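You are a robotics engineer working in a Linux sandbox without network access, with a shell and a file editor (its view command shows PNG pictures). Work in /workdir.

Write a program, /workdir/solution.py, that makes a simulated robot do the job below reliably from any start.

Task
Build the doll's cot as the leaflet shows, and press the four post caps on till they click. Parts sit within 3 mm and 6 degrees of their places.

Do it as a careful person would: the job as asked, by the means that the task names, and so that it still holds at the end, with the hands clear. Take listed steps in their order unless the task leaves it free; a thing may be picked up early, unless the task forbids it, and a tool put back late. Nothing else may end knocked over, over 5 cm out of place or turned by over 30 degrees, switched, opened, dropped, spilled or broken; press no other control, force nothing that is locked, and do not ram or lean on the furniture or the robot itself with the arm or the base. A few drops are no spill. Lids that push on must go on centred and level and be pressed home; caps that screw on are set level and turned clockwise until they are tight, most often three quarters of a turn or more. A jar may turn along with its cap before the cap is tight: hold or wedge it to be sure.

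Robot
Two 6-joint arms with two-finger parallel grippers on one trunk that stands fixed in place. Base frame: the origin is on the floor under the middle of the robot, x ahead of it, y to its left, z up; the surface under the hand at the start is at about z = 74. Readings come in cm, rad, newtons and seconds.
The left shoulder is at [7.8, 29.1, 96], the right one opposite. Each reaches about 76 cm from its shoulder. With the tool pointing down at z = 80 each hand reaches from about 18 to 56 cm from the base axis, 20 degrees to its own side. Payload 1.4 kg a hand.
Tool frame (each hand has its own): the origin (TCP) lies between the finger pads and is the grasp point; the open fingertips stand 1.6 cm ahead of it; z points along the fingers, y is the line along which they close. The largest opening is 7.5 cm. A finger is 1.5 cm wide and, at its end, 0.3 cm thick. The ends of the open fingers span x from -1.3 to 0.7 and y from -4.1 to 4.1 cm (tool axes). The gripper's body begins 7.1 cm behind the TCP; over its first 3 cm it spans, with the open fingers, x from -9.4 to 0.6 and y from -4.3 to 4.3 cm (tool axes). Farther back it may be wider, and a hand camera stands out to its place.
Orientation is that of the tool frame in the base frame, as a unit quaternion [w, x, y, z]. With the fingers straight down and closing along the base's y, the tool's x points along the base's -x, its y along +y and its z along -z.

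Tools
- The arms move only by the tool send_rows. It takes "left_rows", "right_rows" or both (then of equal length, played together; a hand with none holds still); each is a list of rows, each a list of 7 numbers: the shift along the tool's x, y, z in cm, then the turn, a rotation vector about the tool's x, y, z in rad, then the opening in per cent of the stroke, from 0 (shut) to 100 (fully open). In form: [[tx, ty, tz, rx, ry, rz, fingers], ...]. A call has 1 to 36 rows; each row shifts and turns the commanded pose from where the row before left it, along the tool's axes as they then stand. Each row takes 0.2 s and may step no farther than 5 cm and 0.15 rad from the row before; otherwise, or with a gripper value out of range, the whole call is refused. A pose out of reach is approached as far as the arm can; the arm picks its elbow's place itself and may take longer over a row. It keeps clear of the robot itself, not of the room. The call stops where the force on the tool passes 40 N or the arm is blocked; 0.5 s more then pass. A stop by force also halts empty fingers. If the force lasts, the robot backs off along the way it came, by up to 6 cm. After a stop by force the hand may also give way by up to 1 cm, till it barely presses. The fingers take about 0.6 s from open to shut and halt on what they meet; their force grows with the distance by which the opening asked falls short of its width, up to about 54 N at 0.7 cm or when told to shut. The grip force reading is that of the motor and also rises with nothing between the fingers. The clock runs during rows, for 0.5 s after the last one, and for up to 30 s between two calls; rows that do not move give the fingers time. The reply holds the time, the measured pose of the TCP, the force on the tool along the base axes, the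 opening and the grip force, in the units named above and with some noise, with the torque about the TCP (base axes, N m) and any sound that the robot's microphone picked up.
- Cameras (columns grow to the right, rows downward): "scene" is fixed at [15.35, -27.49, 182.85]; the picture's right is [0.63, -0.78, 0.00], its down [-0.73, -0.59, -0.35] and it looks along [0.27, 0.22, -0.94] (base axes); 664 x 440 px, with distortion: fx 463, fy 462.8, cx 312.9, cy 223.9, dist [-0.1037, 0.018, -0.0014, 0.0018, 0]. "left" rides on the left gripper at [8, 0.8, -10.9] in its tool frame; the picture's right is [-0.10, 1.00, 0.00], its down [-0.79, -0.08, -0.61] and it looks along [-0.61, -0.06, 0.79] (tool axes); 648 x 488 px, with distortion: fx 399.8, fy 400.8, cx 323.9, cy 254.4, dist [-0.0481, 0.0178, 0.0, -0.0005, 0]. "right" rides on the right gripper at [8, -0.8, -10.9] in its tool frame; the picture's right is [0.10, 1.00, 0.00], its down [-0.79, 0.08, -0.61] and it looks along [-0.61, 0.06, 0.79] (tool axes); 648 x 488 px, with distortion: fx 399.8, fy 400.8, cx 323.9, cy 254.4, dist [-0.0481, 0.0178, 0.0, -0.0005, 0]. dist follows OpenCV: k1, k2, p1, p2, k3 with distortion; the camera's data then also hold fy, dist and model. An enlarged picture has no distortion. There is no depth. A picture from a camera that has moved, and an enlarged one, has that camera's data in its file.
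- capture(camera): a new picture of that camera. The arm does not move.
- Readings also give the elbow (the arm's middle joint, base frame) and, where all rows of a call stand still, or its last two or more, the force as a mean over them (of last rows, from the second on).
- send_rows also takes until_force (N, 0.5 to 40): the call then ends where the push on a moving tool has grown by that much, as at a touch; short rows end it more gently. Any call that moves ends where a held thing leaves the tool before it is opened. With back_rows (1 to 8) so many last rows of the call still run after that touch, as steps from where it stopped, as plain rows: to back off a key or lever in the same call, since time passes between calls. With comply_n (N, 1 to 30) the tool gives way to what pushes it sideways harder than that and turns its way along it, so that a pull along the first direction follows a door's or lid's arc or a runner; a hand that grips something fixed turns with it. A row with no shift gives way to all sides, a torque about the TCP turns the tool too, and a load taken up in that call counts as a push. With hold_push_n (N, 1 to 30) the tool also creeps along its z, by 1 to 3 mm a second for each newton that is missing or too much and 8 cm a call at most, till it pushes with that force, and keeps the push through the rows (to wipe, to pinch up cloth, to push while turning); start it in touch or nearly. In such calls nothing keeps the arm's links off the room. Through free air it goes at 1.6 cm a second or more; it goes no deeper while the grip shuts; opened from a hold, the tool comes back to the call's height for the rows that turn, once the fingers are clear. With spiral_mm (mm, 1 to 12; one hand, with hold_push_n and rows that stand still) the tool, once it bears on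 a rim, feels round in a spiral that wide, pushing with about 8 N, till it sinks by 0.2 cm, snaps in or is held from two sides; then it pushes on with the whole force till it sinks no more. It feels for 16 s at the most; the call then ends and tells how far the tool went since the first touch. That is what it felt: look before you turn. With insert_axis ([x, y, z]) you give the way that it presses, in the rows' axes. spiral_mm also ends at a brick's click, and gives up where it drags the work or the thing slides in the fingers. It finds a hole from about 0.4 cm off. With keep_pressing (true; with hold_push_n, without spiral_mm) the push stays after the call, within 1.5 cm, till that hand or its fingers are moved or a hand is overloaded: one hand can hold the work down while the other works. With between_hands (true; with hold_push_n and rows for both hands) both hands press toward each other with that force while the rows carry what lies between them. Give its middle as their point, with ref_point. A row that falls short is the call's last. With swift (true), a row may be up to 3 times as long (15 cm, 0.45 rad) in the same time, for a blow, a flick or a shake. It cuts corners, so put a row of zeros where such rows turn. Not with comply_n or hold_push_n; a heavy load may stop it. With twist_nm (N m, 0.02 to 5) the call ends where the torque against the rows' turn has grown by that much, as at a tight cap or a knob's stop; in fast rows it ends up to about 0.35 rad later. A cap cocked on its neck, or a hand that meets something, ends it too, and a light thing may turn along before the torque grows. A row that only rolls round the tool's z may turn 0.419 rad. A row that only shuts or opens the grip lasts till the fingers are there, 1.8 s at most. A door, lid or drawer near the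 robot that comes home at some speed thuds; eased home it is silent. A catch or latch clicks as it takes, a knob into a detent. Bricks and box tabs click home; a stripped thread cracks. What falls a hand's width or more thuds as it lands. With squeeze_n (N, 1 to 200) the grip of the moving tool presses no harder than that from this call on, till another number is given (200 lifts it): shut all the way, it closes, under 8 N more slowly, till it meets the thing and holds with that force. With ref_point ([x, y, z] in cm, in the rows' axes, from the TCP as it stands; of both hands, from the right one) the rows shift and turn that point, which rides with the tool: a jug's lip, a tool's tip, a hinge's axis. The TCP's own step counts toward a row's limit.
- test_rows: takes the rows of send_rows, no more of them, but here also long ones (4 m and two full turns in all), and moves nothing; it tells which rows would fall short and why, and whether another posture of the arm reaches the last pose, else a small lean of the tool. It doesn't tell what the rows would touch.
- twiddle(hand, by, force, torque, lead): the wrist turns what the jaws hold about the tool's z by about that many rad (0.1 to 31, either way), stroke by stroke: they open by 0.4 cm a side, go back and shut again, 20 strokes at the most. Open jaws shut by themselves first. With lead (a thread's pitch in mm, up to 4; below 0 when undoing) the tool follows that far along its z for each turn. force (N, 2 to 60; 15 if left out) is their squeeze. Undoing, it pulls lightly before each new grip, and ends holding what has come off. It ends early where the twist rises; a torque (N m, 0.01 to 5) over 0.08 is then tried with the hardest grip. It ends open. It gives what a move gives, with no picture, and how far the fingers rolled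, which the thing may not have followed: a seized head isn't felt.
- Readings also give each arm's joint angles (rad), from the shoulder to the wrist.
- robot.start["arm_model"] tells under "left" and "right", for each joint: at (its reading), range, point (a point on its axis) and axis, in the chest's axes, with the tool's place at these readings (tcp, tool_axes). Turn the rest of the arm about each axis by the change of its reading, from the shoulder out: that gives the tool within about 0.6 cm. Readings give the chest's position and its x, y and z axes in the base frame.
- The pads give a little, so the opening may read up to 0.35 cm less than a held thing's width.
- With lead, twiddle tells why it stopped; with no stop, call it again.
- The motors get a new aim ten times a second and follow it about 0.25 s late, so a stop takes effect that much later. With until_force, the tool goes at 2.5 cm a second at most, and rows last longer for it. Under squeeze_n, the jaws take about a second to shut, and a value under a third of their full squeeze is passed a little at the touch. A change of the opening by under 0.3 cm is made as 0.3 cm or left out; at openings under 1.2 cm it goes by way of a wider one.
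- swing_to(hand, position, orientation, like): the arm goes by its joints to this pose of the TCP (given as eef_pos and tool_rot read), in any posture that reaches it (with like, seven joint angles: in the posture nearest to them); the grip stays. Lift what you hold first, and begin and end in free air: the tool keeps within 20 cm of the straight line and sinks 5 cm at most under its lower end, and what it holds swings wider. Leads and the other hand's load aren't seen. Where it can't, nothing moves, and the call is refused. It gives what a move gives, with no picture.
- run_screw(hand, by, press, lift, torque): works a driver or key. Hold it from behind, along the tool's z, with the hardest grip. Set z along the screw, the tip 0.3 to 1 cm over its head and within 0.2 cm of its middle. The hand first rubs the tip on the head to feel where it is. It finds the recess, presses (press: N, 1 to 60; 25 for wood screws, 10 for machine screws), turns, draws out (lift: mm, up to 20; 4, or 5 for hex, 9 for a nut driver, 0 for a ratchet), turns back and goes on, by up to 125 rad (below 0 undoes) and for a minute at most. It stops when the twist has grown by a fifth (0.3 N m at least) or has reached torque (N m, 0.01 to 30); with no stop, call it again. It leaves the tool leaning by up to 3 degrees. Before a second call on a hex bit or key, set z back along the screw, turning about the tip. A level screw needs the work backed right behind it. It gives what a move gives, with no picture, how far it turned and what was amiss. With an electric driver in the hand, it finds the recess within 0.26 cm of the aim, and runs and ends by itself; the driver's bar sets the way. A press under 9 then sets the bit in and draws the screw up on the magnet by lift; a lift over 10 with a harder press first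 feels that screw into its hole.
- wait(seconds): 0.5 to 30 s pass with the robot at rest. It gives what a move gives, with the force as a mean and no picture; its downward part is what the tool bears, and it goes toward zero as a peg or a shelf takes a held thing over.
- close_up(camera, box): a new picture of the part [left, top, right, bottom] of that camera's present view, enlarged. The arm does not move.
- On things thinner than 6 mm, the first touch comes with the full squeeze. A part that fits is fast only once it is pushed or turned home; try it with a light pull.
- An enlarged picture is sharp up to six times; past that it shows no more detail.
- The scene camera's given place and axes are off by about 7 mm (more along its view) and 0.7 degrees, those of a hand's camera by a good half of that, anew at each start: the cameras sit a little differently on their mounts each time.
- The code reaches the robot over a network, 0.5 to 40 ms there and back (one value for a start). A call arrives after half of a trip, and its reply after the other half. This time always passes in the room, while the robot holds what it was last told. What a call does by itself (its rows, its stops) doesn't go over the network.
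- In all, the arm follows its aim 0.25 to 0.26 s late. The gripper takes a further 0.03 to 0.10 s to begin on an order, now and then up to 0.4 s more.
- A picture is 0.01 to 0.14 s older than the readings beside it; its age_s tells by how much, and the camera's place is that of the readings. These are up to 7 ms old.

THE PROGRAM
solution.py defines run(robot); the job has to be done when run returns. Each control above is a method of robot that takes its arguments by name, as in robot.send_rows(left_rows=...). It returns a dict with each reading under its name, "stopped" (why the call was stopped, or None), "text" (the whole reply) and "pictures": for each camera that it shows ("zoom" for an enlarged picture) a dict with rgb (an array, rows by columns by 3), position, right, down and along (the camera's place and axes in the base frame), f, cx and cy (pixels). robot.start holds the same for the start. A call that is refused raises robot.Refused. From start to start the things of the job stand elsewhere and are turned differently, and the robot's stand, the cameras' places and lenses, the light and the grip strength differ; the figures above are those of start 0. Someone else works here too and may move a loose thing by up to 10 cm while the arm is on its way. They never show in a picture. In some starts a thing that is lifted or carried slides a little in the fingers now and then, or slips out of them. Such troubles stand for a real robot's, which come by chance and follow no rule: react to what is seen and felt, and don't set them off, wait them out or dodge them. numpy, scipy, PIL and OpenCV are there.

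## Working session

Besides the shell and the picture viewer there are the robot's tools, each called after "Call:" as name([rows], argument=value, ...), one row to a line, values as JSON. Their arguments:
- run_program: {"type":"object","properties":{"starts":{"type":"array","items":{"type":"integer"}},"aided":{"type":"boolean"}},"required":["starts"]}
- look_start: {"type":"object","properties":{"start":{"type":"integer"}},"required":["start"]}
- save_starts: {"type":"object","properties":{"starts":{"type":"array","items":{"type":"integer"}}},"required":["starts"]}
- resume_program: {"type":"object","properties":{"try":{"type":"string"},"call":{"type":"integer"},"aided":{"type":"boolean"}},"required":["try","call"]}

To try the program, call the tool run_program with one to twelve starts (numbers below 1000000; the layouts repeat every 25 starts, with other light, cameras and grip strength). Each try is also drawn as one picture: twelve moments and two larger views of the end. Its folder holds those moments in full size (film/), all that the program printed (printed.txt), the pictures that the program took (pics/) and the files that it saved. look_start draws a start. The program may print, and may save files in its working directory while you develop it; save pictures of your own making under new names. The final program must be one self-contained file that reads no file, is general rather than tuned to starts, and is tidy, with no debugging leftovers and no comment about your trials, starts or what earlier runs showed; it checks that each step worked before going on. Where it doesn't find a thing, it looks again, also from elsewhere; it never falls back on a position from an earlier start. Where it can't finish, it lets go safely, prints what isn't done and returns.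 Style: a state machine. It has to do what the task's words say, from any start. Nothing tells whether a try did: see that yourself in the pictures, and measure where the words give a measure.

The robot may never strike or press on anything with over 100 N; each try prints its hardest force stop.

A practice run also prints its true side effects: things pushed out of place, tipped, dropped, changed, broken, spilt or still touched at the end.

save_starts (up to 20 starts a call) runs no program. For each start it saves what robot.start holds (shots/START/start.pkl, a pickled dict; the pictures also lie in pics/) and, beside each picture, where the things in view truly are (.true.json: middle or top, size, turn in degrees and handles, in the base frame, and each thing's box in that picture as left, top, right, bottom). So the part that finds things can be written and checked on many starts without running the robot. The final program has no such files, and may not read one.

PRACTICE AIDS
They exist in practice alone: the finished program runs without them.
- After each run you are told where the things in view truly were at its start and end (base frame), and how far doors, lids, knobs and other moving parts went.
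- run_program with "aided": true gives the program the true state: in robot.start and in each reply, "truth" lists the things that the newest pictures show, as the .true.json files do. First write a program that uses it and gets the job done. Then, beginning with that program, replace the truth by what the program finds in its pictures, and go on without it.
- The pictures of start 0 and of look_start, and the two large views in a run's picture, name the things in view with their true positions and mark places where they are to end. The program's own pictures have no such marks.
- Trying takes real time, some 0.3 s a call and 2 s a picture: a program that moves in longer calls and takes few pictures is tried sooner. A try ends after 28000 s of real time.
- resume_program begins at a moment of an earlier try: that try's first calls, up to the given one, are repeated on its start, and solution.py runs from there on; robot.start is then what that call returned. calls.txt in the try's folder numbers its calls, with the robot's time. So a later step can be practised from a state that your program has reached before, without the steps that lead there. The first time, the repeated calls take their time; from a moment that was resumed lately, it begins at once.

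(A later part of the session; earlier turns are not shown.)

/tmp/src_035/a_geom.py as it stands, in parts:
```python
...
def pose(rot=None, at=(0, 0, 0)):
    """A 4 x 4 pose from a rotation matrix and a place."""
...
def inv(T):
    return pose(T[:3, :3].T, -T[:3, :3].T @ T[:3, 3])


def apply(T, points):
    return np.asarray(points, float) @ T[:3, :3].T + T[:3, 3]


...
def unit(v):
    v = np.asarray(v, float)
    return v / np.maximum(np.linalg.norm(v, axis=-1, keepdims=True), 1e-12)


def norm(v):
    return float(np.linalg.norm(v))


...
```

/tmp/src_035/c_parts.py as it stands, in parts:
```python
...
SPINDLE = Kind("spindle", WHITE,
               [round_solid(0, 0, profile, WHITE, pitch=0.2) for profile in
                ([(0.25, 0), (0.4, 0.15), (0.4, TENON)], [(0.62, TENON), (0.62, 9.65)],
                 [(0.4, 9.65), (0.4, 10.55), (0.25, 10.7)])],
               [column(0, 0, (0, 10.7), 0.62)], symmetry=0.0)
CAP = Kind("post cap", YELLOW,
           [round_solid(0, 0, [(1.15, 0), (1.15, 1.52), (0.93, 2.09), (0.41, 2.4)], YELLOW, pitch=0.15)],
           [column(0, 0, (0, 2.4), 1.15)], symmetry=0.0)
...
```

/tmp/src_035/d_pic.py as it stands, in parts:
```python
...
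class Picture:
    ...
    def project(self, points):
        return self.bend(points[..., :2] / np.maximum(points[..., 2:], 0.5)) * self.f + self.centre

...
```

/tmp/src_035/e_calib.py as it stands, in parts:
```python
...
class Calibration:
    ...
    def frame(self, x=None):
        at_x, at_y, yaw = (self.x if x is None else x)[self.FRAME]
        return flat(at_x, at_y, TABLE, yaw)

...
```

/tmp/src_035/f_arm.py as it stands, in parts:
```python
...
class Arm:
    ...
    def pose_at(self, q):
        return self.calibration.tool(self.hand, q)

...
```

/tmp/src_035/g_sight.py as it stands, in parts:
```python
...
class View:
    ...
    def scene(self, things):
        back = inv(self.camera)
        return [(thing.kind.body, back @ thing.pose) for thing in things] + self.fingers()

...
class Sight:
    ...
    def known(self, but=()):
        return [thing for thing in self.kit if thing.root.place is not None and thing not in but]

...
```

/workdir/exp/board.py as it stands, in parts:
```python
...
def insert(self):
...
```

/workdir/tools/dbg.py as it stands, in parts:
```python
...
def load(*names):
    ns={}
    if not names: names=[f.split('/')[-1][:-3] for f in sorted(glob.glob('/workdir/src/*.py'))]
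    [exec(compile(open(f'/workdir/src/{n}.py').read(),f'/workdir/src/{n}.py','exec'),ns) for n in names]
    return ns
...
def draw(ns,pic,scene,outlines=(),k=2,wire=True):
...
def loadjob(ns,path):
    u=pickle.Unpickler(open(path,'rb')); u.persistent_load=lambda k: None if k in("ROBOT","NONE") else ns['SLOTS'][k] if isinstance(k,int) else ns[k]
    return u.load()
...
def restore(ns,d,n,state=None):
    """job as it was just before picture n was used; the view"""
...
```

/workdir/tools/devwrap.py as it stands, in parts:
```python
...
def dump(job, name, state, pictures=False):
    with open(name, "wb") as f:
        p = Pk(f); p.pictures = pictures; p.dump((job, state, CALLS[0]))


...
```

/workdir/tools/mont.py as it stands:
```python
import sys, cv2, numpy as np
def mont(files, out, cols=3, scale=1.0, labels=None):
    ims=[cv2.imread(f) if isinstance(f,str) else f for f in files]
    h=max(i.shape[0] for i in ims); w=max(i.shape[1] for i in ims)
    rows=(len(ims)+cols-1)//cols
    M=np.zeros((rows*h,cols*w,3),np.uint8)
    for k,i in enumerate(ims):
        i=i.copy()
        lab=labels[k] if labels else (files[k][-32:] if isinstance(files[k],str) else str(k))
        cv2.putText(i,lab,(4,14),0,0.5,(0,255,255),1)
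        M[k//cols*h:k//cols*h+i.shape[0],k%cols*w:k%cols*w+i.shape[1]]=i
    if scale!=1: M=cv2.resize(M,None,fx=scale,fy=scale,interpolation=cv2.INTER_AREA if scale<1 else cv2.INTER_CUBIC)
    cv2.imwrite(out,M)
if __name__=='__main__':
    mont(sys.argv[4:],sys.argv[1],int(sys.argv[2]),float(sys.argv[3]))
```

```bash
cd /workdir && grep -B14 -A3 "fell short" runs/035_start506/log.txt | grep -v "frame in" | cut -c1-330 | head -30; grep -B14 -A3 "fell short" runs/035_start524/log.txt | grep -v "frame in" | cut -c1-330 | head -30; grep -B12 -A1 "held up over" runs/035_start512/log.txt | grep -v "frame in" | cut -c1-200;  grep -B12 -A1 "held up at" runs/035_start518/log.txt | grep -v "frame in" | cut -c1-200; grep -B12 -A1 "is gone" runs/035_start524/log.txt runs/035_start513/log.txt -h | cut -c1-200
```

```text
[952 p201 97s]   home -0.33338049118968627 [1.2, -1.5, 9.9] 
[953 p201 97s] HEARD snap
[953 p201 97s]   home -0.5620882844021082 [-1.4, 0.0, 14.3] snap
[956 p201 97s] == go_on
[956 p201 97s] == choose
[956 p201 98s] == approach right post cap [22.  2.] to [-11.9   6.4  14.9] pitch 0.00 at [0.  0.  1.9] cost 4.4
[960 p202 98s]   loose post cap 202 n=60 1.00 1.00 1.00 x=0.2
[962 p203 98s]   loose post cap 203 n=68 1.00 0.99 1.00 x=0.1
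[962 p203 98s] change [-0.078  0.1    0.013  0.    -0.     0.011]
[962 p203 98s] == grip
[964 p203 98s] descent [-0.057 -0.011 -0.033 -0.007  0.001  0.006]
[965 p203 98s] TEXT ["right hand out of reach, approached as far as the arm can: row 1 (row 1: the arm would meet the robot's body; short by 0.4 cm and 0.0 rad)"]
[966 p203 98s] TROUBLE the right arm fell short
[966 p203 98s] == recover
[970 p203 98s] == choose
[970 p203 98s] == approach right post cap [22.  2.] to [-11.9   6.4  14.9] pitch 0.00 at [0.  0.  1.9] cost 5.1
[1160 p230 113s]   home 0.6133301308828436 [-0.7, -0.4, 7.9] 
[1161 p230 113s] HEARD snap
[1161 p230 113s]   home -0.4580409644680543 [-1.7, 0.2, 8.0] snap
[1164 p230 113s] == go_on
[1164 p230 113s] == choose
[1164 p230 113s] == approach right post cap [ 22. -10.] to [-11.9   6.4  14.9] pitch 0.00 at [0.  0.  1.9] cost 4.2
[1168 p231 113s]   loose post cap 231 n=60 1.00 1.00 1.00 x=0.3
[1170 p232 114s]   loose post cap 232 n=68 1.00 0.99 1.00 x=0.1
[1170 p232 114s] change [-0.107 -0.152 -0.003  0.    -0.     0.006]
[1170 p232 114s] == grip
[1173 p232 114s] descent [ 0.446  0.588  0.16   0.087 -0.06  -0.008]
[1179 p232 114s] TEXT ["right hand out of reach, approached as far as the arm can: row 1 (row 1: the arm would meet the robot's body; short by 0.3 cm and 0.017 rad)"]
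[1180 p232 114s] TROUBLE the right arm fell short
[1180 p232 114s] == recover
[1183 p232 114s] == choose
[1183 p232 114s] == approach right post cap [ 21. -10.] to [-11.9   6.4  14.9] pitch 0.00 at [0.  0.  1.9] cost 4.6
[989 p219 119s] placed 170 0.95 [ 0.    -0.004  0.028  0.     0.001  0.001] None 0.81 other 164 162 [-0.012 -0.028  0.05   0.001  0.006  0.001]
[989 p219 119s] == go_on
[989 p219 119s] == choose
[989 p219 119s] == approach left post cap [40. 16.] to [11.9 -6.4 14.9] pitch 0.75 at [-0.3  0.5  1.8] cost 6.4
[994 p220 120s]   loose post cap 220 n=68 1.00 1.00 1.00 x=0.0
[996 p221 120s]   loose post cap 221 n=71 1.00 1.00 1.00 x=0.3
[996 p221 120s] change [ 0.084 -0.225 -0.117 -0.     0.     0.007]
[996 p221 120s] == grip
[999 p221 120s] descent [-0.443  0.439 -1.261  0.225  0.226  0.152]
[999 p221 120s] TROUBLE the hand is held up over the post cap
[999 p221 120s] == recover
[439 p91 90s] placed 60 0.95 [ 0.004  0.001 -0.066 -0.005  0.005 -0.   ] None 0.92 other 58 57 [ 0.026  0.009 -0.068 -0.004  0.003  0.   ]
[439 p91 90s] == go_on
[439 p91 90s] == choose
[439 p91 91s] == approach right footboard [66.  7.] to [-11.9   0.    5. ] pitch 0.95 at [ 0.  -1.9  6.9] cost 10.1
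[444 p92 91s]   loose board rack 92 n=247 0.98 0.96 0.94 x=0.5
[447 p93 92s]   loose board rack 93 n=136 0.96 0.94 0.86 x=0.4
[447 p93 92s] change [ 0.002  0.246 -0.004  0.     0.002  0.   ]
[447 p93 92s] == grip
[451 p93 92s] descent [ 0.044 -0.032  0.155  0.044 -0.031 -0.004]
[457 p93 92s] grasp miss [-0.096 -0.201 -0.768 -0.011 -0.014 -0.043]
[457 p93 92s] TROUBLE the hand is held up at the footboard
[457 p93 92s] == recover
[725 p148 86s] == check
[726 p149 86s] frame in 149 right 527 0.84 0.81 0.33 x=0.9 [ 40.409 -19.483   1.572]
[726 p149 86s] placed 118 0.98 [-0.01   0.001  0.124  0.003  0.001  0.   ] None 0.98 other 117 116 [-0.074 -0.004  0.2    0.004 -0.001  0.   ]
[726 p149 86s] == go_on
[726 p149 86s] == choose
[726 p149 87s] == approach right spindle [33.  7.] to [-6.9  6.4  3.8] pitch 0.00 at [0. 0. 9.] cost 1.7
[730 p150 87s] frame in 150 right None [ 40.409 -19.483   1.572]
[730 p150 88s]   loose spindle stand 150 None
[732 p151 88s] frame in 151 right None [ 40.409 -19.483   1.572]
[732 p151 90s]   loose spindle stand 151 None
[734 p152 90s] frame in 152 right 170 0.75 0.71 0.29 x=0.7 [ 40.422 -19.471   1.572]
[734 p152 91s]   loose spindle stand 152 None
[734 p152 91s] TROUBLE the spindle stand is gone
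[734 p152 91s] == recover
--
[100 p28 48s] opening 3.18 3.2
[101 p28 48s] == set_down
[110 p29 49s] frame in 29 right 667 0.96 0.93 0.68 x=0.7 [ 44.765 -13.466  -2.619]
[110 p29 49s] set down [-0.246  0.103  0.     0.     0.    -0.001]
[110 p29 49s] == choose
[110 p29 71s] == approach right post cap [64. -2.] to [46.  4. 74.] pitch 0.75 at [-0.5 -0.3  1.8] cost 4.3
[113 p30 71s] frame in 30 right None [ 44.765 -13.466  -2.619]
[113 p30 71s]   loose post cap 30 None
[115 p31 71s] frame in 31 right None [ 44.765 -13.466  -2.619]
[115 p31 71s]   loose post cap 31 None
[117 p32 72s] frame in 32 right None [ 44.765 -13.466  -2.619]
[117 p32 72s]   loose post cap 32 None
[117 p32 72s] TROUBLE the post cap is gone
[117 p32 72s] == recover
```

```bash
cd /workdir && awk -F'[][ ]' '$2>=1138 && $2<=1200' runs/035_start518/log.txt | cut -c1-200; awk -F'[][ ]' '$2>=1415 && $2<=1520' runs/035_start518/log.txt | grep -v "frame in" | cut -c1-200
```

```text
[1138 p223 125s] == go_on
[1138 p223 125s] == choose
[1138 p223 125s] == approach right post cap [40. -8.] to [-11.9  -6.4  14.9] pitch 0.68 at [ 0.4 -0.3  1.9] cost 4.2
[1142 p224 125s] frame in 224 right 720 0.95 0.93 0.87 x=1.3 [ 49.63  -18.869   1.295]
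[1142 p224 125s]   loose post cap 224 n=68 1.00 1.00 1.00 x=0.2
[1144 p225 125s] frame in 225 right 374 0.91 0.89 0.68 x=1.4 [ 49.613 -18.889   1.295]
[1144 p225 125s]   loose post cap 225 n=73 1.00 1.00 1.00 x=0.2
[1144 p225 125s] change [-0.292  0.076 -0.113 -0.     0.     0.012]
[1144 p225 125s] == grip
[1146 p225 125s] descent [ 0.05   0.155  0.008 -0.008 -0.078 -0.013]
[1149 p225 126s] grasp miss [ 0.027 -0.033 -0.017  0.002 -0.04   0.013]
[1151 p225 126s] opening 2.19 2.3
[1152 p225 126s] == carry right post cap [40. -8.] to [-11.9  -6.4  14.9] pitch 0.68 at [ 0.4 -0.3  1.9] cost 4.2
[1155 p226 126s] frame in 226 right 548 0.95 0.89 0.82 x=0.4 [ 49.615 -18.886   1.295]
[1156 p227 126s]   held in 227 n=50 0.94 0.82 0.79 x=0.4 [-0.021  0.022 -0.013 -0.001  0.    -0.   ] ERR None
[1158 p228 126s] frame in 228 right 459 0.92 0.87 0.67 x=1.2 [ 49.615 -18.889   1.295]
[1158 p228 126s]   held in 228 n=51 0.96 0.82 0.91 x=0.3 [-0.029  0.03  -0.011 -0.001  0.     0.   ] ERR None
[1158 p228 126s] == enter
[1165 p229 126s] frame in 229 right 432 0.90 0.86 0.63 x=2.4 [ 49.609 -18.882   1.295]
[1165 p229 126s]   held in 229 n=55 0.98 0.82 0.94 x=0.3 [-0.036  0.034 -0.011 -0.001  0.     0.   ] ERR None
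[1165 p229 126s] miss [-0.091  0.11  -0.228  0.017  0.027  0.014]
[1168 p230 126s] frame in 230 right 443 0.87 0.82 0.64 x=1.1 [ 49.611 -18.881   1.295]
[1168 p230 126s]   held in 230 n=55 0.96 0.78 0.92 x=0.2 [-0.042  0.038 -0.012 -0.002  0.     0.001] ERR None
[1168 p230 126s] miss [ 0.016 -0.068  0.002 -0.04   0.011  0.005]
[1173 p230 127s]   press -0.34064549167988467
[1176 p231 127s] frame in 231 right 459 0.92 0.88 0.67 x=0.3 [ 49.604 -18.875   1.294]
[1176 p231 127s]   held in 231 n=55 0.96 0.82 0.92 x=0.2 [-0.04   0.04  -0.011 -0.002  0.     0.001] ERR None
[1183 p232 127s] frame in 232 right 444 0.88 0.83 0.63 x=0.9 [ 49.61  -18.889   1.294]
[1183 p232 127s]   held in 232 n=55 0.96 0.78 0.92 x=0.2 [-0.044  0.041 -0.013 -0.002  0.     0.001] ERR None
[1183 p232 127s] miss [ 0.165  0.027 -0.02  -0.04  -0.057  0.01 ]
[1188 p233 127s] frame in 233 right 432 0.89 0.85 0.63 x=0.6 [ 49.606 -18.89    1.294]
[1188 p233 127s]   held in 233 n=55 0.96 0.78 0.92 x=0.2 [-0.046  0.043 -0.015 -0.002  0.     0.001] ERR None
[1188 p233 127s] miss [-0.125  0.204 -0.046  0.006 -0.017  0.031]
[1193 p234 127s] frame in 234 right 424 0.89 0.85 0.63 x=1.0 [ 49.603 -18.875   1.294]
[1193 p234 127s]   held in 234 n=55 0.96 0.76 0.92 x=0.1 [-0.047  0.044 -0.015 -0.002  0.001  0.001] ERR None
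[1193 p234 127s] miss [ 0.012  0.041  0.226 -0.022 -0.031 -0.014]
[1198 p234 127s]   press -0.3248900112292201
[1415 p270 135s]   held in 270 n=52 0.90 0.79 0.84 x=0.1 [-0.002  0.039 -0.081 -0.01   0.002  0.006] ERR None
[1415 p270 135s] TROUBLE the post cap does not go in
[1415 p270 135s] == recover
[1417 p270 135s] == choose
[1417 p270 135s] == set_down
[1419 p271 135s]   held in 271 n=54 0.85 0.76 0.78 x=0.1 [-0.005  0.039 -0.082 -0.01   0.003  0.006] ERR None
[1427 p272 135s]   loose post cap 272 n=68 1.00 1.00 1.00 x=0.5
[1427 p272 135s] set down [ 0.524 -0.111 -0.098  0.     0.     0.007]
[1427 p272 135s] == choose
[1427 p272 136s] == approach right post cap [ 40. -41.] to [-11.9  -6.4  14.9] pitch 0.45 at [-0.1  0.3  1.9] cost 5.1
[1430 p273 136s]   loose post cap 273 n=68 1.00 1.00 1.00 x=0.3
[1432 p274 137s]   loose post cap 274 n=68 1.00 1.00 1.00 x=0.3
[1432 p274 137s] change [ 0.357 -0.188 -0.111 -0.     0.    -0.017]
[1432 p274 137s] == grip
[1435 p274 137s] descent [ 0.585 -0.17   0.306 -0.011 -0.128 -0.01 ]
[1437 p274 137s] grasp miss [-0.091 -0.04  -0.043  0.003  0.03  -0.025]
[1439 p274 137s] opening 2.19 2.3
[1440 p274 137s] == carry right post cap [ 40. -41.] to [-11.9  -6.4  14.9] pitch 0.45 at [-0.1  0.3  1.9] cost 5.1
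[1444 p276 137s]   held in 276 n=58 0.90 0.71 0.73 x=0.4 [-0.024  0.017 -0.004 -0.001 -0.     0.   ] ERR None
[1446 p277 138s]   held in 277 n=57 0.77 0.61 0.47 x=0.4 [-0.036  0.022 -0.003 -0.002 -0.     0.001] ERR None
[1446 p277 138s] == enter
[1453 p278 138s]   held in 278 n=52 0.92 0.65 0.73 x=0.4 [-0.129  0.037  0.166 -0.003  0.006  0.001] ERR None
[1453 p278 138s] miss [-0.066 -0.116  0.1    0.005 -0.069 -0.009]
[1455 p279 138s]   held in 279 n=50 0.96 0.70 0.87 x=0.2 [-0.141  0.04   0.178 -0.004  0.015  0.001] ERR None
[1455 p279 138s] miss [ 0.018 -0.066 -0.035  0.074 -0.054 -0.006]
[1460 p279 138s]   press -0.3624908787716432
[1463 p280 138s]   held in 280 n=52 0.96 0.69 0.87 x=0.2 [-0.149  0.043  0.183 -0.005  0.02   0.002] ERR None
[1470 p281 139s]   held in 281 n=50 0.94 0.66 0.86 x=0.1 [-0.149  0.043  0.184 -0.005  0.022  0.002] ERR None
[1470 p281 139s] miss [ 0.103  0.105  0.135  0.002 -0.071 -0.008]
[1475 p282 139s]   held in 282 n=51 1.00 0.71 1.00 x=0.1 [-0.147  0.043  0.181 -0.005  0.023  0.002] ERR None
[1475 p282 139s] miss [ 0.87  -0.032 -0.026 -0.023 -0.188 -0.003]
[1480 p283 139s]   held in 283 n=51 0.98 0.69 0.94 x=0.1 [-0.149  0.044  0.181 -0.005  0.025  0.002] ERR None
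[1480 p283 139s] miss [ 0.103 -0.027  0.024 -0.017 -0.101  0.007]
[1485 p283 139s]   press -0.32258800365844387
[1488 p284 139s]   held in 284 n=53 0.98 0.64 0.95 x=0.1 [-0.151  0.045  0.18  -0.005  0.027  0.003] ERR None
[1495 p285 140s]   held in 285 n=53 0.98 0.68 0.95 x=0.0 [-0.151  0.045  0.18  -0.005  0.027  0.003] ERR None
[1495 p285 140s] miss [ 0.026  0.062 -0.028 -0.009 -0.044 -0.004]
[1500 p285 140s]   press -0.38274483358967437
[1503 p286 140s]   held in 286 n=51 0.98 0.67 0.95 x=0.1 [-0.152  0.045  0.178 -0.006  0.028  0.003] ERR None
[1510 p287 140s]   held in 287 n=55 1.00 0.73 1.00 x=0.1 [-0.15   0.046  0.18  -0.006  0.028  0.003] ERR None
[1510 p287 140s] miss [ 0.036  0.093  0.198 -0.011 -0.078 -0.002]
[1515 p287 140s]   press -0.3573644700378278
[1518 p288 140s]   held in 288 n=53 0.98 0.74 0.95 x=0.1 [-0.152  0.046  0.179 -0.006  0.029  0.004] ERR None
```

```bash
cd /workdir && python3 tools/brief.py runs/035_start518 | tail -6 | cut -c1-500; python3 tools/brief.py runs/035_start5* | grep "ost cap" | sed 's/none[0-9]*\.\?//g; s/  */ /g' | cut -c1-200; cat tools/show.py; python3 tools/show.py runs/035_start518 229 234 279 283
```

```text
981 r op rail p0.45 c2.1 desc(0.0,0.1,-0.5) none196 none197 none198. none199. none200. P-1.47 H-0.07 ok n117 s0.97 z0.00 T(0.7,149.0,114.0,0)
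1031 r ost cap p0.75 c5.1 none205 none206 none207. P-0.41 none208 none209. none210. none211. P-0.41 none212 none213 none215. P-0.24 none217 none219. none221. none223. P-0.49 H-0.03 H-0.25 snap H-0.49
1138 r ost cap p0.68 c4.2 none227 none228 none229. none230. P-0.34 none231 none232. none233. none234. P-0.32 none235 none236. none237. none238. P-0.35 none239 none240. P-0.34 none241 none242. P-0.32 none243 none244. none245. none246. P-0.36 none247 !1282 the post cap does not go in! none249 none250 none251. none252. none253. P-0.26 none254 none255. none256. P-0.26 none257 none258. none259. none260. P-0.29 none261 none262. none263. none264. P-0.35 none265 none266. P-0.39 none267 none268. none269.
1427 r ost cap p0.45 c5.1 desc(0.6,-0.2,0.3) none276 none277 none278. none279. P-0.36 none280 none281. none282. none283. P-0.32 none284 none285. P-0.38 none286 none287. P-0.36 none288 none289. none290. P-1.02 H-0.19 snap H-0.39
1539 r ost cap p0.45 c4.4 none294 none295 none296. P-1.23 H-0.08 snap H-0.33
1579 r ost cap p0.30 c3.3 none300 none301 none302. none303. none304. P-1.24 H-0.09 H-0.17 snap H-0.30 END 1628
48 r ost cap p0.00 c1.7 set (0.0,0.2,0.00)
72 r ost cap p0.00 c1.1 set (-0.5,0.1,-0.00)
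1044 r ost cap p0.75 c5.7 desc(0.5,0.1,0.3) P-1.14 H-0.06 snap H-0.33
1091 r ost cap p0.45 c4.0 P-0.35 P-0.37 P-0.36 P-1.18 H-0.09 H-0.25 snap H-0.44
1184 r ost cap p0.60 c3.8 desc(0.5,0.1,0.4) P-0.29 P-0.31 P-0.30 P-0.31 P-0.31 P-1.20 H-0.03 H-0.17 snap H-0.34
1328 r ost cap p0.00 c2.9 snap P-1.21 H-0.11 END 1370
51 r ost cap p0.00 c1.8 set (-0.3,-0.2,0.01)
74 l ost cap p0.50 c27.0 set (-0.6,-0.1,-0.02)
872 r ost cap p0.00 c3.7 P-0.96 H-0.01 snap H-0.15
910 l ost cap p0.75 c4.2 P-1.03 H-0.18 H-0.33 snap H-0.56
956 r ost cap p0.00 c4.4 !966 the right arm fell short!
970 r ost cap p0.00 c5.1 P-1.14 H-0.02 H-0.07 snap H-0.19
1009 l ost cap p0.45 c3.9 P-0.34 P-1.22 H-0.08 H-0.21 snap H-0.38 END 1061
48 r ost cap p0.50 c4.3 set (-0.1,-0.3,0.01)
792 l ost cap p0.75 c4.7 desc(0.3,-0.5,0.5) P-1.25 H-0.10 snap H-0.39
828 r ost cap p0.00 c3.9 P-1.10 H0.01 snap H-0.18
875 r ost cap p0.30 c3.1 P-1.26 H-0.16 H-0.24 snap H-0.43
923 r ost cap p0.00 c5.3 P-1.02 H0.10 H0.01 snap H-0.12 END 964
82 r ost cap p0.30 c1.5 set (0.4,0.1,0.00)
836 l ost cap p0.75 c6.1 P-1.16 H-0.10 snap H-0.25
883 r ost cap p0.75 c4.5 P-1.18 H-0.09 snap H-0.28
921 l ost cap p0.15 c3.9 P-1.12 H0.02 H-0.03 snap H-0.14
964 r ost cap p0.45 c3.5 P-1.15 H-0.03 H-0.07 snap H-0.22 END 1016
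67 r ost cap p0.75 c2.8 moved(2.0,-7.1)
77 r ost cap p0.00 c1.1 set (-0.3,-0.2,0.01)
121 l ost cap p0.75 c4.3 set (-0.0,-0.1,0.01)
989 l ost cap p0.75 c6.4 desc(-0.4,0.4,-1.3) !999 the hand is held up over the post cap!
1006 l ost cap p0.75 c9.1 P-1.24 H-0.18 snap H-0.45
1043 r ost cap p0.30 c3.1 P-1.24 H-0.10 snap H-0.29
1085 r ost cap p0.75 c4.8 P-1.14 H0.01 snap H-0.22
1132 r ost cap p0.00 c2.7 P-1.02 H0.09 H0.01 snap H-0.14 END 1173
110 r ost cap p0.75 c4.3 !117 the post cap is gone! SEARCH119
924 r ost cap p0.75 c4.5 P-0.28 P-0.24 P-1.20 H-0.05 H-0.17 snap H-0.39
1006 r ost cap p0.15 c3.9 P-0.37 P-0.44 P-1.17 H-0.07 H-0.14 snap H-0.25
1092 r ost cap p0.75 c5.3 P-0.62 H0.08 snap H-0.14
1148 r ost cap p0.00 c3.5 P-0.97 H0.11 H0.08 snap H-0.01 END 1199
51 l ost cap p0.75 c3.7 set (0.1,0.1,-0.00)
911 r ost cap p0.75 c3.8 P-1.22 H-0.08 snap H-0.35
963 r ost cap p0.45 c3.4 P-1.19 H-0.25 snap H-0.49
998 r ost cap p0.00 c3.9 snap P-1.17 H-0.08
1032 r ost cap p0.00 c4.8 P-1.00 H0.04 H-0.05 snap H-0.16 END 1081
114 r ost cap p0.00 c2.0 set (-0.0,-0.1,0.00)
138 r ost cap p0.00 c1.4 set (-0.0,-0.1,-0.00)
322 r ost cap p0.45 c2.3 set (-0.3,-0.0,0.00)
1031 r ost cap p0.75 c5.1 P-0.41 P-0.41 P-0.24 P-0.49 H-0.03 H-0.25 snap H-0.49
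1138 r ost cap p0.68 c4.2 P-0.34 P-0.32 P-0.35 P-0.34 P-0.32 P-0.36 !1282 the post cap does not go in! P-0.26 P-0.26 P-0.29 P-0.35 P-0.39 P-0.30 !1415 the post cap does not go in! set (0.5,-0.1,0.01)
1427 r ost cap p0.45 c5.1 desc(0.6,-0.2,0.3) P-0.36 P-0.32 P-0.38 P-0.36 P-1.02 H-0.19 snap H-0.39
1539 r ost cap p0.45 c4.4 P-1.23 H-0.08 snap H-0.33
1579 r ost cap p0.30 c3.3 P-1.24 H-0.09 H-0.17 snap H-0.30 END 1628
50 r ost cap p0.00 c1.1 set (0.2,-0.1,-0.01)
931 r ost cap p0.75 c4.4 P-1.18 H-0.07 snap H-0.33
968 r ost cap p0.45 c4.1 P-0.41 P-0.39 P-0.53 H-0.12 snap H-0.36
1050 r ost cap p0.15 c3.2 P-1.20 H-0.10 H-0.20 snap H-0.37
1094 r ost cap p0.00 c2.7 P-1.14 H-0.01 snap H-0.17 END 1134
50 r ost cap p0.30 c1.8 set (0.4,-0.1,-0.01)
1076 l ost cap p0.75 c5.5 P-1.33 H-0.18 snap H-0.46
1118 r ost cap p0.00 c3.1 desc(0.7,0.6,0.3) P-0.50 H0.61 snap H-0.46
1164 r ost cap p0.00 c4.2 desc(0.4,0.6,0.2) !1180 the right arm fell short!
1183 r ost cap p0.00 c4.6 P-1.10 H-0.01 snap H-0.16
1222 r ost cap p0.45 c4.0 P-1.06 H0.07 H0.01 snap H-0.19 END 1260
import sys; sys.path.insert(0,'tools')
from dbg import *
ns=load(); ns['dbg']=lambda *a:None
globals().update({k:v for k,v in ns.items() if not k.startswith('__')})
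d=sys.argv[1]; ims=[]
for n in map(int,sys.argv[2:]):
    job,v=restore(ns,d,n)
    im=draw(ns,v.picture,v.scene(job.sight.known()),k=1); cv2.putText(im,str(n),(10,30),0,1,(0,255,255),2); ims.append(im)
while len(ims)%3: ims.append(ims[0]*0)
cv2.imwrite('/tmp/m.png',np.vstack([np.hstack(ims[i:i+3]) for i in range(0,len(ims),3)]))
```

```bash
cd /workdir && cat > /tmp/z.py <<'EOF'
import sys; sys.path.insert(0,'tools')
from dbg import *
ns=load(); ns['dbg']=lambda *a:None
globals().update({k:v for k,v in ns.items() if not k.startswith('__')})
d=sys.argv[1]; ims=[]
for n in map(int,sys.argv[2:]):
    job,v=restore(ns,d,n)
    held=job.held
    c=v.picture.project(apply(inv(v.camera)@held.pose,(0,0,0)))
    k=4
    for wire in (True,):
        im=draw(ns,v.picture,v.scene(job.sight.known()),k=k,wire=wire)
        x,y=int(c[0]*k),int(c[1]*k); im=cv2.copyMakeBorder(im,400,400,400,400,0)[y+400-330:y+400+330,x+400-320:x+400+320].copy()
        im=np.clip(im*1.6,0,255).astype(np.uint8)
        cv2.putText(im,str(n),(10,30),0,1,(0,255,255),2); ims.append(im)
while len(ims)%3: ims.append(ims[0]*0)
cv2.imwrite('/tmp/m.png',np.vstack([np.hstack(ims[i:i+3]) for i in range(0,len(ims),3)]))
EOF
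python3 /tmp/z.py runs/035_start518 227 230 234 276 283 290
```

```text
(no output)
```

View /tmp/m.png

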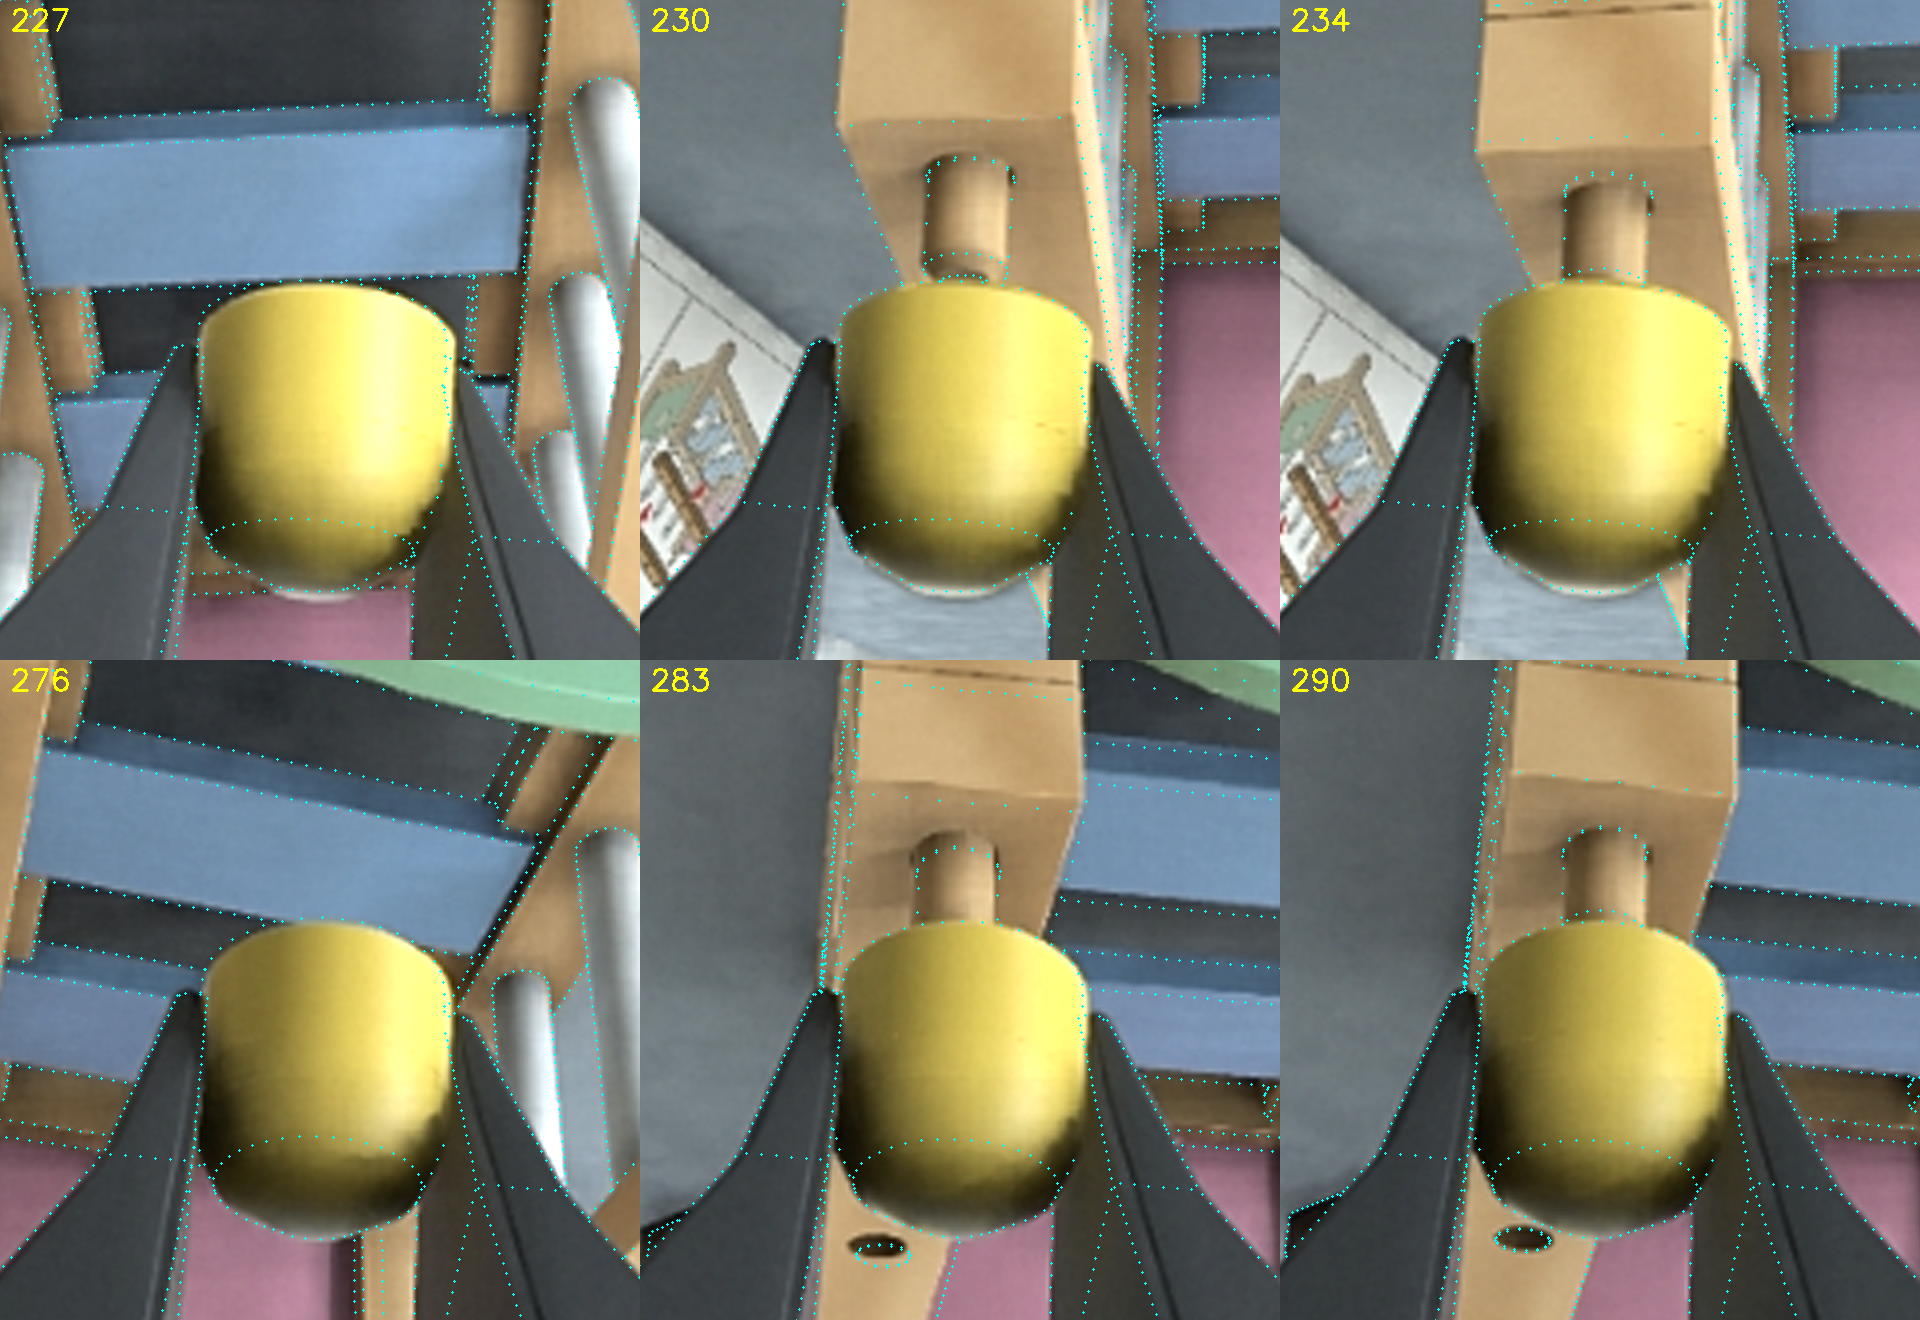

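```bash
cd /workdir && cat tools/devwrap.py | head -120; ls runs/035_start518 | grep state_ | sed 's/.*[0-9]_//' | sort | uniq -c
```

```text
# ================================================================ development wrapper
import pickle, time, io, base64, traceback, sys
np.set_printoptions(precision=3, suppress=True, linewidth=200)
LOG = open("log.txt", "w")
CALLS = [0]
PICS = [0]
T0 = time.process_time()


def dbg(*a):
    print(f"[{CALLS[0]} p{PICS[0]} {time.process_time() - T0:.0f}s]", *a, file=LOG, flush=True)


class Spy:
    def __init__(s, robot):
        s.robot, s.start, s.Refused, s.truth, s.trace = robot, robot.start, robot.Refused, {}, []

    def __getattr__(s, name):
        def f(**k):
            CALLS[0] += 1
            r = getattr(s.robot, name)(**k)
            if r.get("pictures"):
                PICS[0] += 1
                s.last_truth = r.get("truth")
            if r.get("stopped"):
                dbg("STOPPED", r["stopped"])
            t = r.get("text", "")
            if r.get("heard"):
                dbg("HEARD", r["heard"])
            if "sound" in t or "short" in t or "click" in t or "thud" in t:
                dbg("TEXT", [l for l in t.split("\n") if any(w in l for w in ("sound", "short", "click", "thud"))])
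            return r
        return f


class Pk(pickle.Pickler):
    def persistent_id(s, o):
        if isinstance(o, Spy):
            return "ROBOT"
        if isinstance(o, Picture) and not s.pictures:
            return "NONE"
        if o is NO_FORCE:
            return "NO_FORCE"
        if isinstance(o, Slot):
            return SLOTS.index(o)
        if isinstance(o, (Kind, type)):
            for k, v in globals().items():
                if v is o and k not in ("Rotation", "ConvexHull", "ROBOT"):
                    return k


def dump(job, name, state, pictures=False):
    with open(name, "wb") as f:
        p = Pk(f); p.pictures = pictures; p.dump((job, state, CALLS[0]))


def undump(data, robot):
    u = pickle.Unpickler(io.BytesIO(data))
    u.persistent_load = lambda k: robot if k == "ROBOT" else None if k == "NONE" else SLOTS[k] if isinstance(k, int) else globals()[k]
    return u.load()


_look = Sight.look
VIEWS = []
def look(self, arm):
    v = _look(self, arm)
    VIEWS.append(dict(pic=PICS[0], call=CALLS[0], hand=v.hand, q=v.q, opening=v.opening, grey=v.picture.grey, x=self.calibration.x.copy(), P=self.calibration.P.copy(), gripped=self.calibration.gripped, readings={k: v for k, v in self.link.readings.items() if k not in ('pictures', 'truth')}, poses=[None if t.root.place is None else t.pose for t in self.kit], truth=self.link.robot.last_truth))
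    v.number = PICS[0]
    return v
Sight.look = look

_sf = Sight.sight_frame
def sight_frame(self, view, wide=False):
    f = _sf(self, view, wide)
    dbg("frame in", view.number, view.hand, f and f"{f.count} {f.share:.2f} {f.colour:.2f} {f.support:.2f} x={norm(f.x):.1f}", self.calibration.x[56:59])
    return f
Sight.sight_frame = sight_frame

def truth_error(sight, part):
    """estimated minus true centre of the part, in the frame's axes"""
    th = sight.link.robot.last_truth or []
    F = [t for t in th if t["name"] == "cot frame"]
    if not F:
        return None
    yaw = math.radians(F[0]["yaw"]); own = yaw_of(sight.frame.pose)
    T = flat(*F[0]["centre"][:2], 74, own + wrap(yaw - own, math.pi))
    mine = apply(inv(sight.frame.pose) @ part.pose, (0, 0, part.kind.height / 2))
    best = min(th, key=lambda t: norm(apply(inv(T), t["centre"]) - mine) + 9 * (t is F[0]))
    return (mine - apply(inv(T), best["centre"])).round(2), best["tilt"]


def fs(f):
    return f and f"n={f.count} {f.share:.2f} {f.colour:.2f} {f.support:.2f} x={norm(f.x):.1f}"
_sh = Sight.sight_held
def sight_held(self, view, part):
    f = _sh(self, view, part)
    dbg("  held in", view.number, fs(f), self.calibration.x[59:], "ERR", truth_error(self, part))
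    return f
Sight.sight_held = sight_held
_sl = Sight.sight_loose
def sight_loose(self, view, root, wide=True):
    f = _sl(self, view, root, wide)
    dbg("  loose", root.kind.name, view.number, fs(f))
    return f
Sight.sight_loose = sight_loose


SENDS = []
_send = Arm.send
def send(self, aims, still=0):
    rec = dict(call=CALLS[0], hand=self.hand, who=sys._getframe(1).f_code.co_name, by=sys._getframe(2).f_code.co_name, q0=self.q, aim0=self.aim.copy(), ways=self.ways.copy(), friction=self.friction.copy(), effort=self.effort is not NO_FORCE, n=len(aims), last=np.reshape(aims, (-1, 6))[-4:])
    _send(self, aims, still)
    SENDS.append(dict(rec, q1=self.q, aim1=self.aim.copy()))
Arm.send = send


def run(robot):
    spy = Spy(robot)
     28 approach.pk
      1 calibrate.pk
     21 carry.pk
     15 check.pk
     31 choose.pk
      5 dip.pk
      1 drag.pk
     16 enter.pk
      1 finish.pk
     19 go_on.pk
     27 grip.pk
      3 recover.pk
     19 seat.pk
      7 set_down.pk
      1 state_end.pk
      1 survey.pk
```

```bash
cd /workdir && cat > /tmp/b.py <<'EOF'
import sys,glob; sys.path.insert(0,'/workdir/tools')
from dbg import *
ns=load(); globals().update(ns); ns['dbg']=lambda *a:None
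R=[]
for d in sorted(glob.glob('runs/035_*')):
    S=pickle.load(open(d+'/sends.pk','rb'))
    for f in sorted(glob.glob(d+'/state_*_seat.pk')):
        job,_,call=loadjob(ns,f); e=job.errand; part=e.thing
        if part.kind not in (CAP,SPINDLE): continue
        after=[s for s in S if s['call']>=call]
        k=next((i for i,s in enumerate(after) if s['who']=='relax'),None)
        if after[k]['by']!='let_go': continue
        tgt=job.frame.pose@e.target
        row=[]
        for q in (after[0]['q0'],after[k]['q0'],after[k]['q1']):
            T=e.arm.pose_at(q); P=T@part.place
            h=unit(np.cross(T[:3,1],(0,0,1))); h*=-np.sign(h@T[:3,0]); a=np.cross((0,0,1),h)
            dd=P[:3,3]-tgt[:3,3]; row+= [dd@h,dd@a,dd[2]]
        pitch=math.acos(-T[2,2]); peck=job.askew[:2,3]
        R.append((d[-3:],part.kind.name,e.arm.hand,pitch,*row,norm(peck)))
pickle.dump(R,open('/tmp/R.pk','wb'))
for kind in ('post cap','spindle'):
    A=np.array([r[3:] for r in R if r[1]==kind])
    for lo,hi in ((-1,.2),(.2,.5),(.5,1)):
        B=A[(A[:,0]>lo)&(A[:,0]<=hi)]
        if len(B): print(kind,lo,hi,len(B),'\n mean',B.mean(0).round(2),'\n sd  ',B.std(0).round(2))
for r in R:
    if r[1]=='post cap': print(r[:3],np.array(r[3:]).round(2))
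EOF
python3 /tmp/b.py
```

```text
post cap -1 0.2 15 
 mean [ 0.04  0.07 -0.    0.05  0.11  0.01 -0.18  0.09  0.02 -0.07  0.01] 
 sd   [0.05 0.05 0.08 0.17 0.06 0.05 0.11 0.12 0.05 0.08 0.03]
post cap 0.2 0.5 10 
 mean [ 0.43  0.12  0.04 -0.01  0.12  0.07 -0.34  0.19  0.03 -0.17  0.02] 
 sd   [0.07 0.1  0.09 0.21 0.08 0.1  0.09 0.07 0.1  0.08 0.04]
post cap 0.5 1 15 
 mean [ 0.74  0.18 -0.03 -0.    0.07  0.02 -0.36  0.26  0.01 -0.09  0.03] 
 sd   [0.07 0.12 0.11 0.22 0.08 0.09 0.11 0.11 0.11 0.07 0.05]
spindle -1 0.2 11 
 mean [ 0.09 -0.04 -0.02  0.04 -0.01  0.01  0.03 -0.03 -0.03  0.08  0.  ] 
 sd   [0.07 0.07 0.09 0.07 0.07 0.08 0.06 0.1  0.1  0.07 0.  ]
spindle 0.2 0.5 37 
 mean [ 0.37 -0.08  0.01 -0.04 -0.06 -0.01 -0.04 -0.01 -0.02  0.06  0.01] 
 sd   [0.08 0.07 0.07 0.07 0.06 0.08 0.06 0.06 0.08 0.07 0.03]
spindle 0.5 1 40 
 mean [ 0.66 -0.09 -0.02 -0.04 -0.06  0.01 -0.07 -0.01 -0.    0.07  0.01] 
 sd   [0.09 0.08 0.08 0.1  0.08 0.09 0.06 0.09 0.13 0.09 0.04]
('503', 'post cap', 'right') [ 0.77  0.09 -0.1  -0.04  0.18  0.07 -0.33  0.29  0.04  0.    0.  ]
('503', 'post cap', 'right') [ 0.52  0.27  0.05 -0.08  0.06  0.03 -0.44  0.36  0.08 -0.11  0.11]
('503', 'post cap', 'right') [ 0.61  0.54  0.22 -0.1   0.17  0.03 -0.34  0.6   0.14 -0.13  0.11]
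('503', 'post cap', 'right') [ 0.    0.15  0.06 -0.11  0.16  0.05 -0.11  0.28  0.08 -0.05  0.  ]
('506', 'post cap', 'right') [ 0.    0.08 -0.01  0.14  0.08  0.01 -0.15 -0.09  0.03 -0.03  0.  ]
('506', 'post cap', 'left') [ 0.77  0.29 -0.03  0.07  0.07  0.08 -0.56  0.34  0.12 -0.17  0.  ]
('506', 'post cap', 'right') [ 0.    0.12 -0.02 -0.04  0.15 -0.01 -0.19  0.14  0.02 -0.11  0.  ]
('506', 'post cap', 'left') [ 0.47  0.17  0.01 -0.12 -0.01 -0.03 -0.38  0.25  0.04 -0.14  0.  ]
('508', 'post cap', 'left') [ 0.78  0.14 -0.07 -0.15  0.02 -0.01 -0.39  0.22 -0.05 -0.12  0.  ]
('508', 'post cap', 'right') [ 0.07  0.04 -0.07 -0.    0.15 -0.05 -0.18  0.16  0.   -0.01  0.  ]
('508', 'post cap', 'right') [ 0.34  0.19  0.02 -0.16  0.12 -0.01 -0.43  0.24 -0.02 -0.22  0.  ]
('508', 'post cap', 'right') [ 0.01 -0.    0.04  0.08  0.02  0.02 -0.12 -0.11 -0.02  0.01  0.  ]
('510', 'post cap', 'left') [ 0.78  0.01 -0.02 -0.06 -0.1   0.02 -0.25  0.19 -0.03 -0.11  0.  ]
('510', 'post cap', 'right') [ 0.76  0.18 -0.06 -0.08 -0.05 -0.21 -0.28  0.12 -0.19 -0.12  0.  ]
('510', 'post cap', 'left') [ 0.13  0.12 -0.08 -0.02  0.12 -0.1  -0.14  0.15 -0.07 -0.09  0.  ]
('510', 'post cap', 'right') [ 0.47  0.1   0.07 -0.05  0.04  0.02 -0.22  0.12 -0.02 -0.11  0.  ]
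('512', 'post cap', 'left') [ 0.79  0.1   0.02 -0.14  0.04  0.06 -0.45  0.16  0.02 -0.19  0.  ]
('512', 'post cap', 'right') [ 0.32  0.   -0.   -0.14  0.06  0.04 -0.29  0.11  0.01 -0.16  0.  ]
('512', 'post cap', 'right') [ 0.76  0.05  0.04 -0.04  0.06  0.03 -0.22  0.26  0.16 -0.01  0.  ]
('512', 'post cap', 'right') [ 0.    0.01  0.01  0.08  0.05  0.05 -0.14 -0.01 -0.03  0.01  0.  ]
('513', 'post cap', 'right') [ 0.76  0.2  -0.18 -0.1   0.04 -0.16 -0.39  0.26 -0.21 -0.1   0.11]
('513', 'post cap', 'right') [ 0.15  0.1   0.11 -0.07  0.07  0.09 -0.25  0.02 -0.01 -0.12  0.11]
('513', 'post cap', 'right') [ 0.76  0.13  0.02  0.48  0.1   0.01 -0.14  0.17 -0.07  0.09  0.  ]
('513', 'post cap', 'right') [ 0.02  0.03  0.06  0.13 -0.03 -0.02 -0.01 -0.06  0.01  0.04  0.  ]
('516', 'post cap', 'right') [ 0.76  0.18 -0.11 -0.12  0.01  0.14 -0.35  0.19  0.   -0.1   0.  ]
('516', 'post cap', 'right') [ 0.47  0.1   0.24 -0.09  0.16  0.05 -0.49  0.18  0.19 -0.31  0.  ]
('516', 'post cap', 'right') [ 0.    0.09  0.05 -0.07  0.04  0.09 -0.08  0.12  0.04 -0.04  0.  ]
('516', 'post cap', 'right') [ 0.04  0.11  0.02  0.1   0.17 -0.01 -0.16  0.15  0.05 -0.04  0.  ]
('518', 'post cap', 'right') [ 0.75  0.15 -0.25  0.61  0.2   0.09 -0.49  0.26 -0.02 -0.09  0.11]
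('518', 'post cap', 'right') [ 0.49  0.02  0.02  0.08  0.12 -0.   -0.39  0.11  0.   -0.25  0.11]
('518', 'post cap', 'right') [ 0.5   0.25  0.06 -0.13  0.26  0.07 -0.33  0.23 -0.15 -0.18  0.  ]
('518', 'post cap', 'right') [ 0.33  0.15  0.08 -0.14  0.16  0.16 -0.3   0.23  0.04 -0.18  0.  ]
('523', 'post cap', 'right') [ 0.76  0.21  0.06 -0.08  0.16  0.13 -0.33  0.24  0.2  -0.07  0.  ]
('523', 'post cap', 'right') [ 0.47  0.28 -0.02  0.57  0.22  0.31 -0.36  0.3   0.21 -0.18  0.11]
('523', 'post cap', 'right') [ 0.14  0.08 -0.   -0.1   0.19 -0.04 -0.37  0.21 -0.04 -0.19  0.  ]
('523', 'post cap', 'right') [ 0.03  0.09 -0.01 -0.04  0.14 -0.   -0.17  0.04  0.08 -0.08  0.  ]
('524', 'post cap', 'left') [ 0.76  0.18  0.   -0.23  0.1  -0.04 -0.46  0.28 -0.06 -0.13  0.  ]
('524', 'post cap', 'right') [ 0.01 -0.02 -0.22  0.6   0.18  0.03 -0.46  0.25  0.1  -0.3   0.  ]
('524', 'post cap', 'right') [ 0.03  0.05  0.05  0.    0.11  0.03 -0.16  0.08 -0.01 -0.09  0.  ]
('524', 'post cap', 'right') [ 0.46 -0.04 -0.13  0.04  0.03  0.12 -0.19  0.09 -0.02 -0.    0.  ]
```

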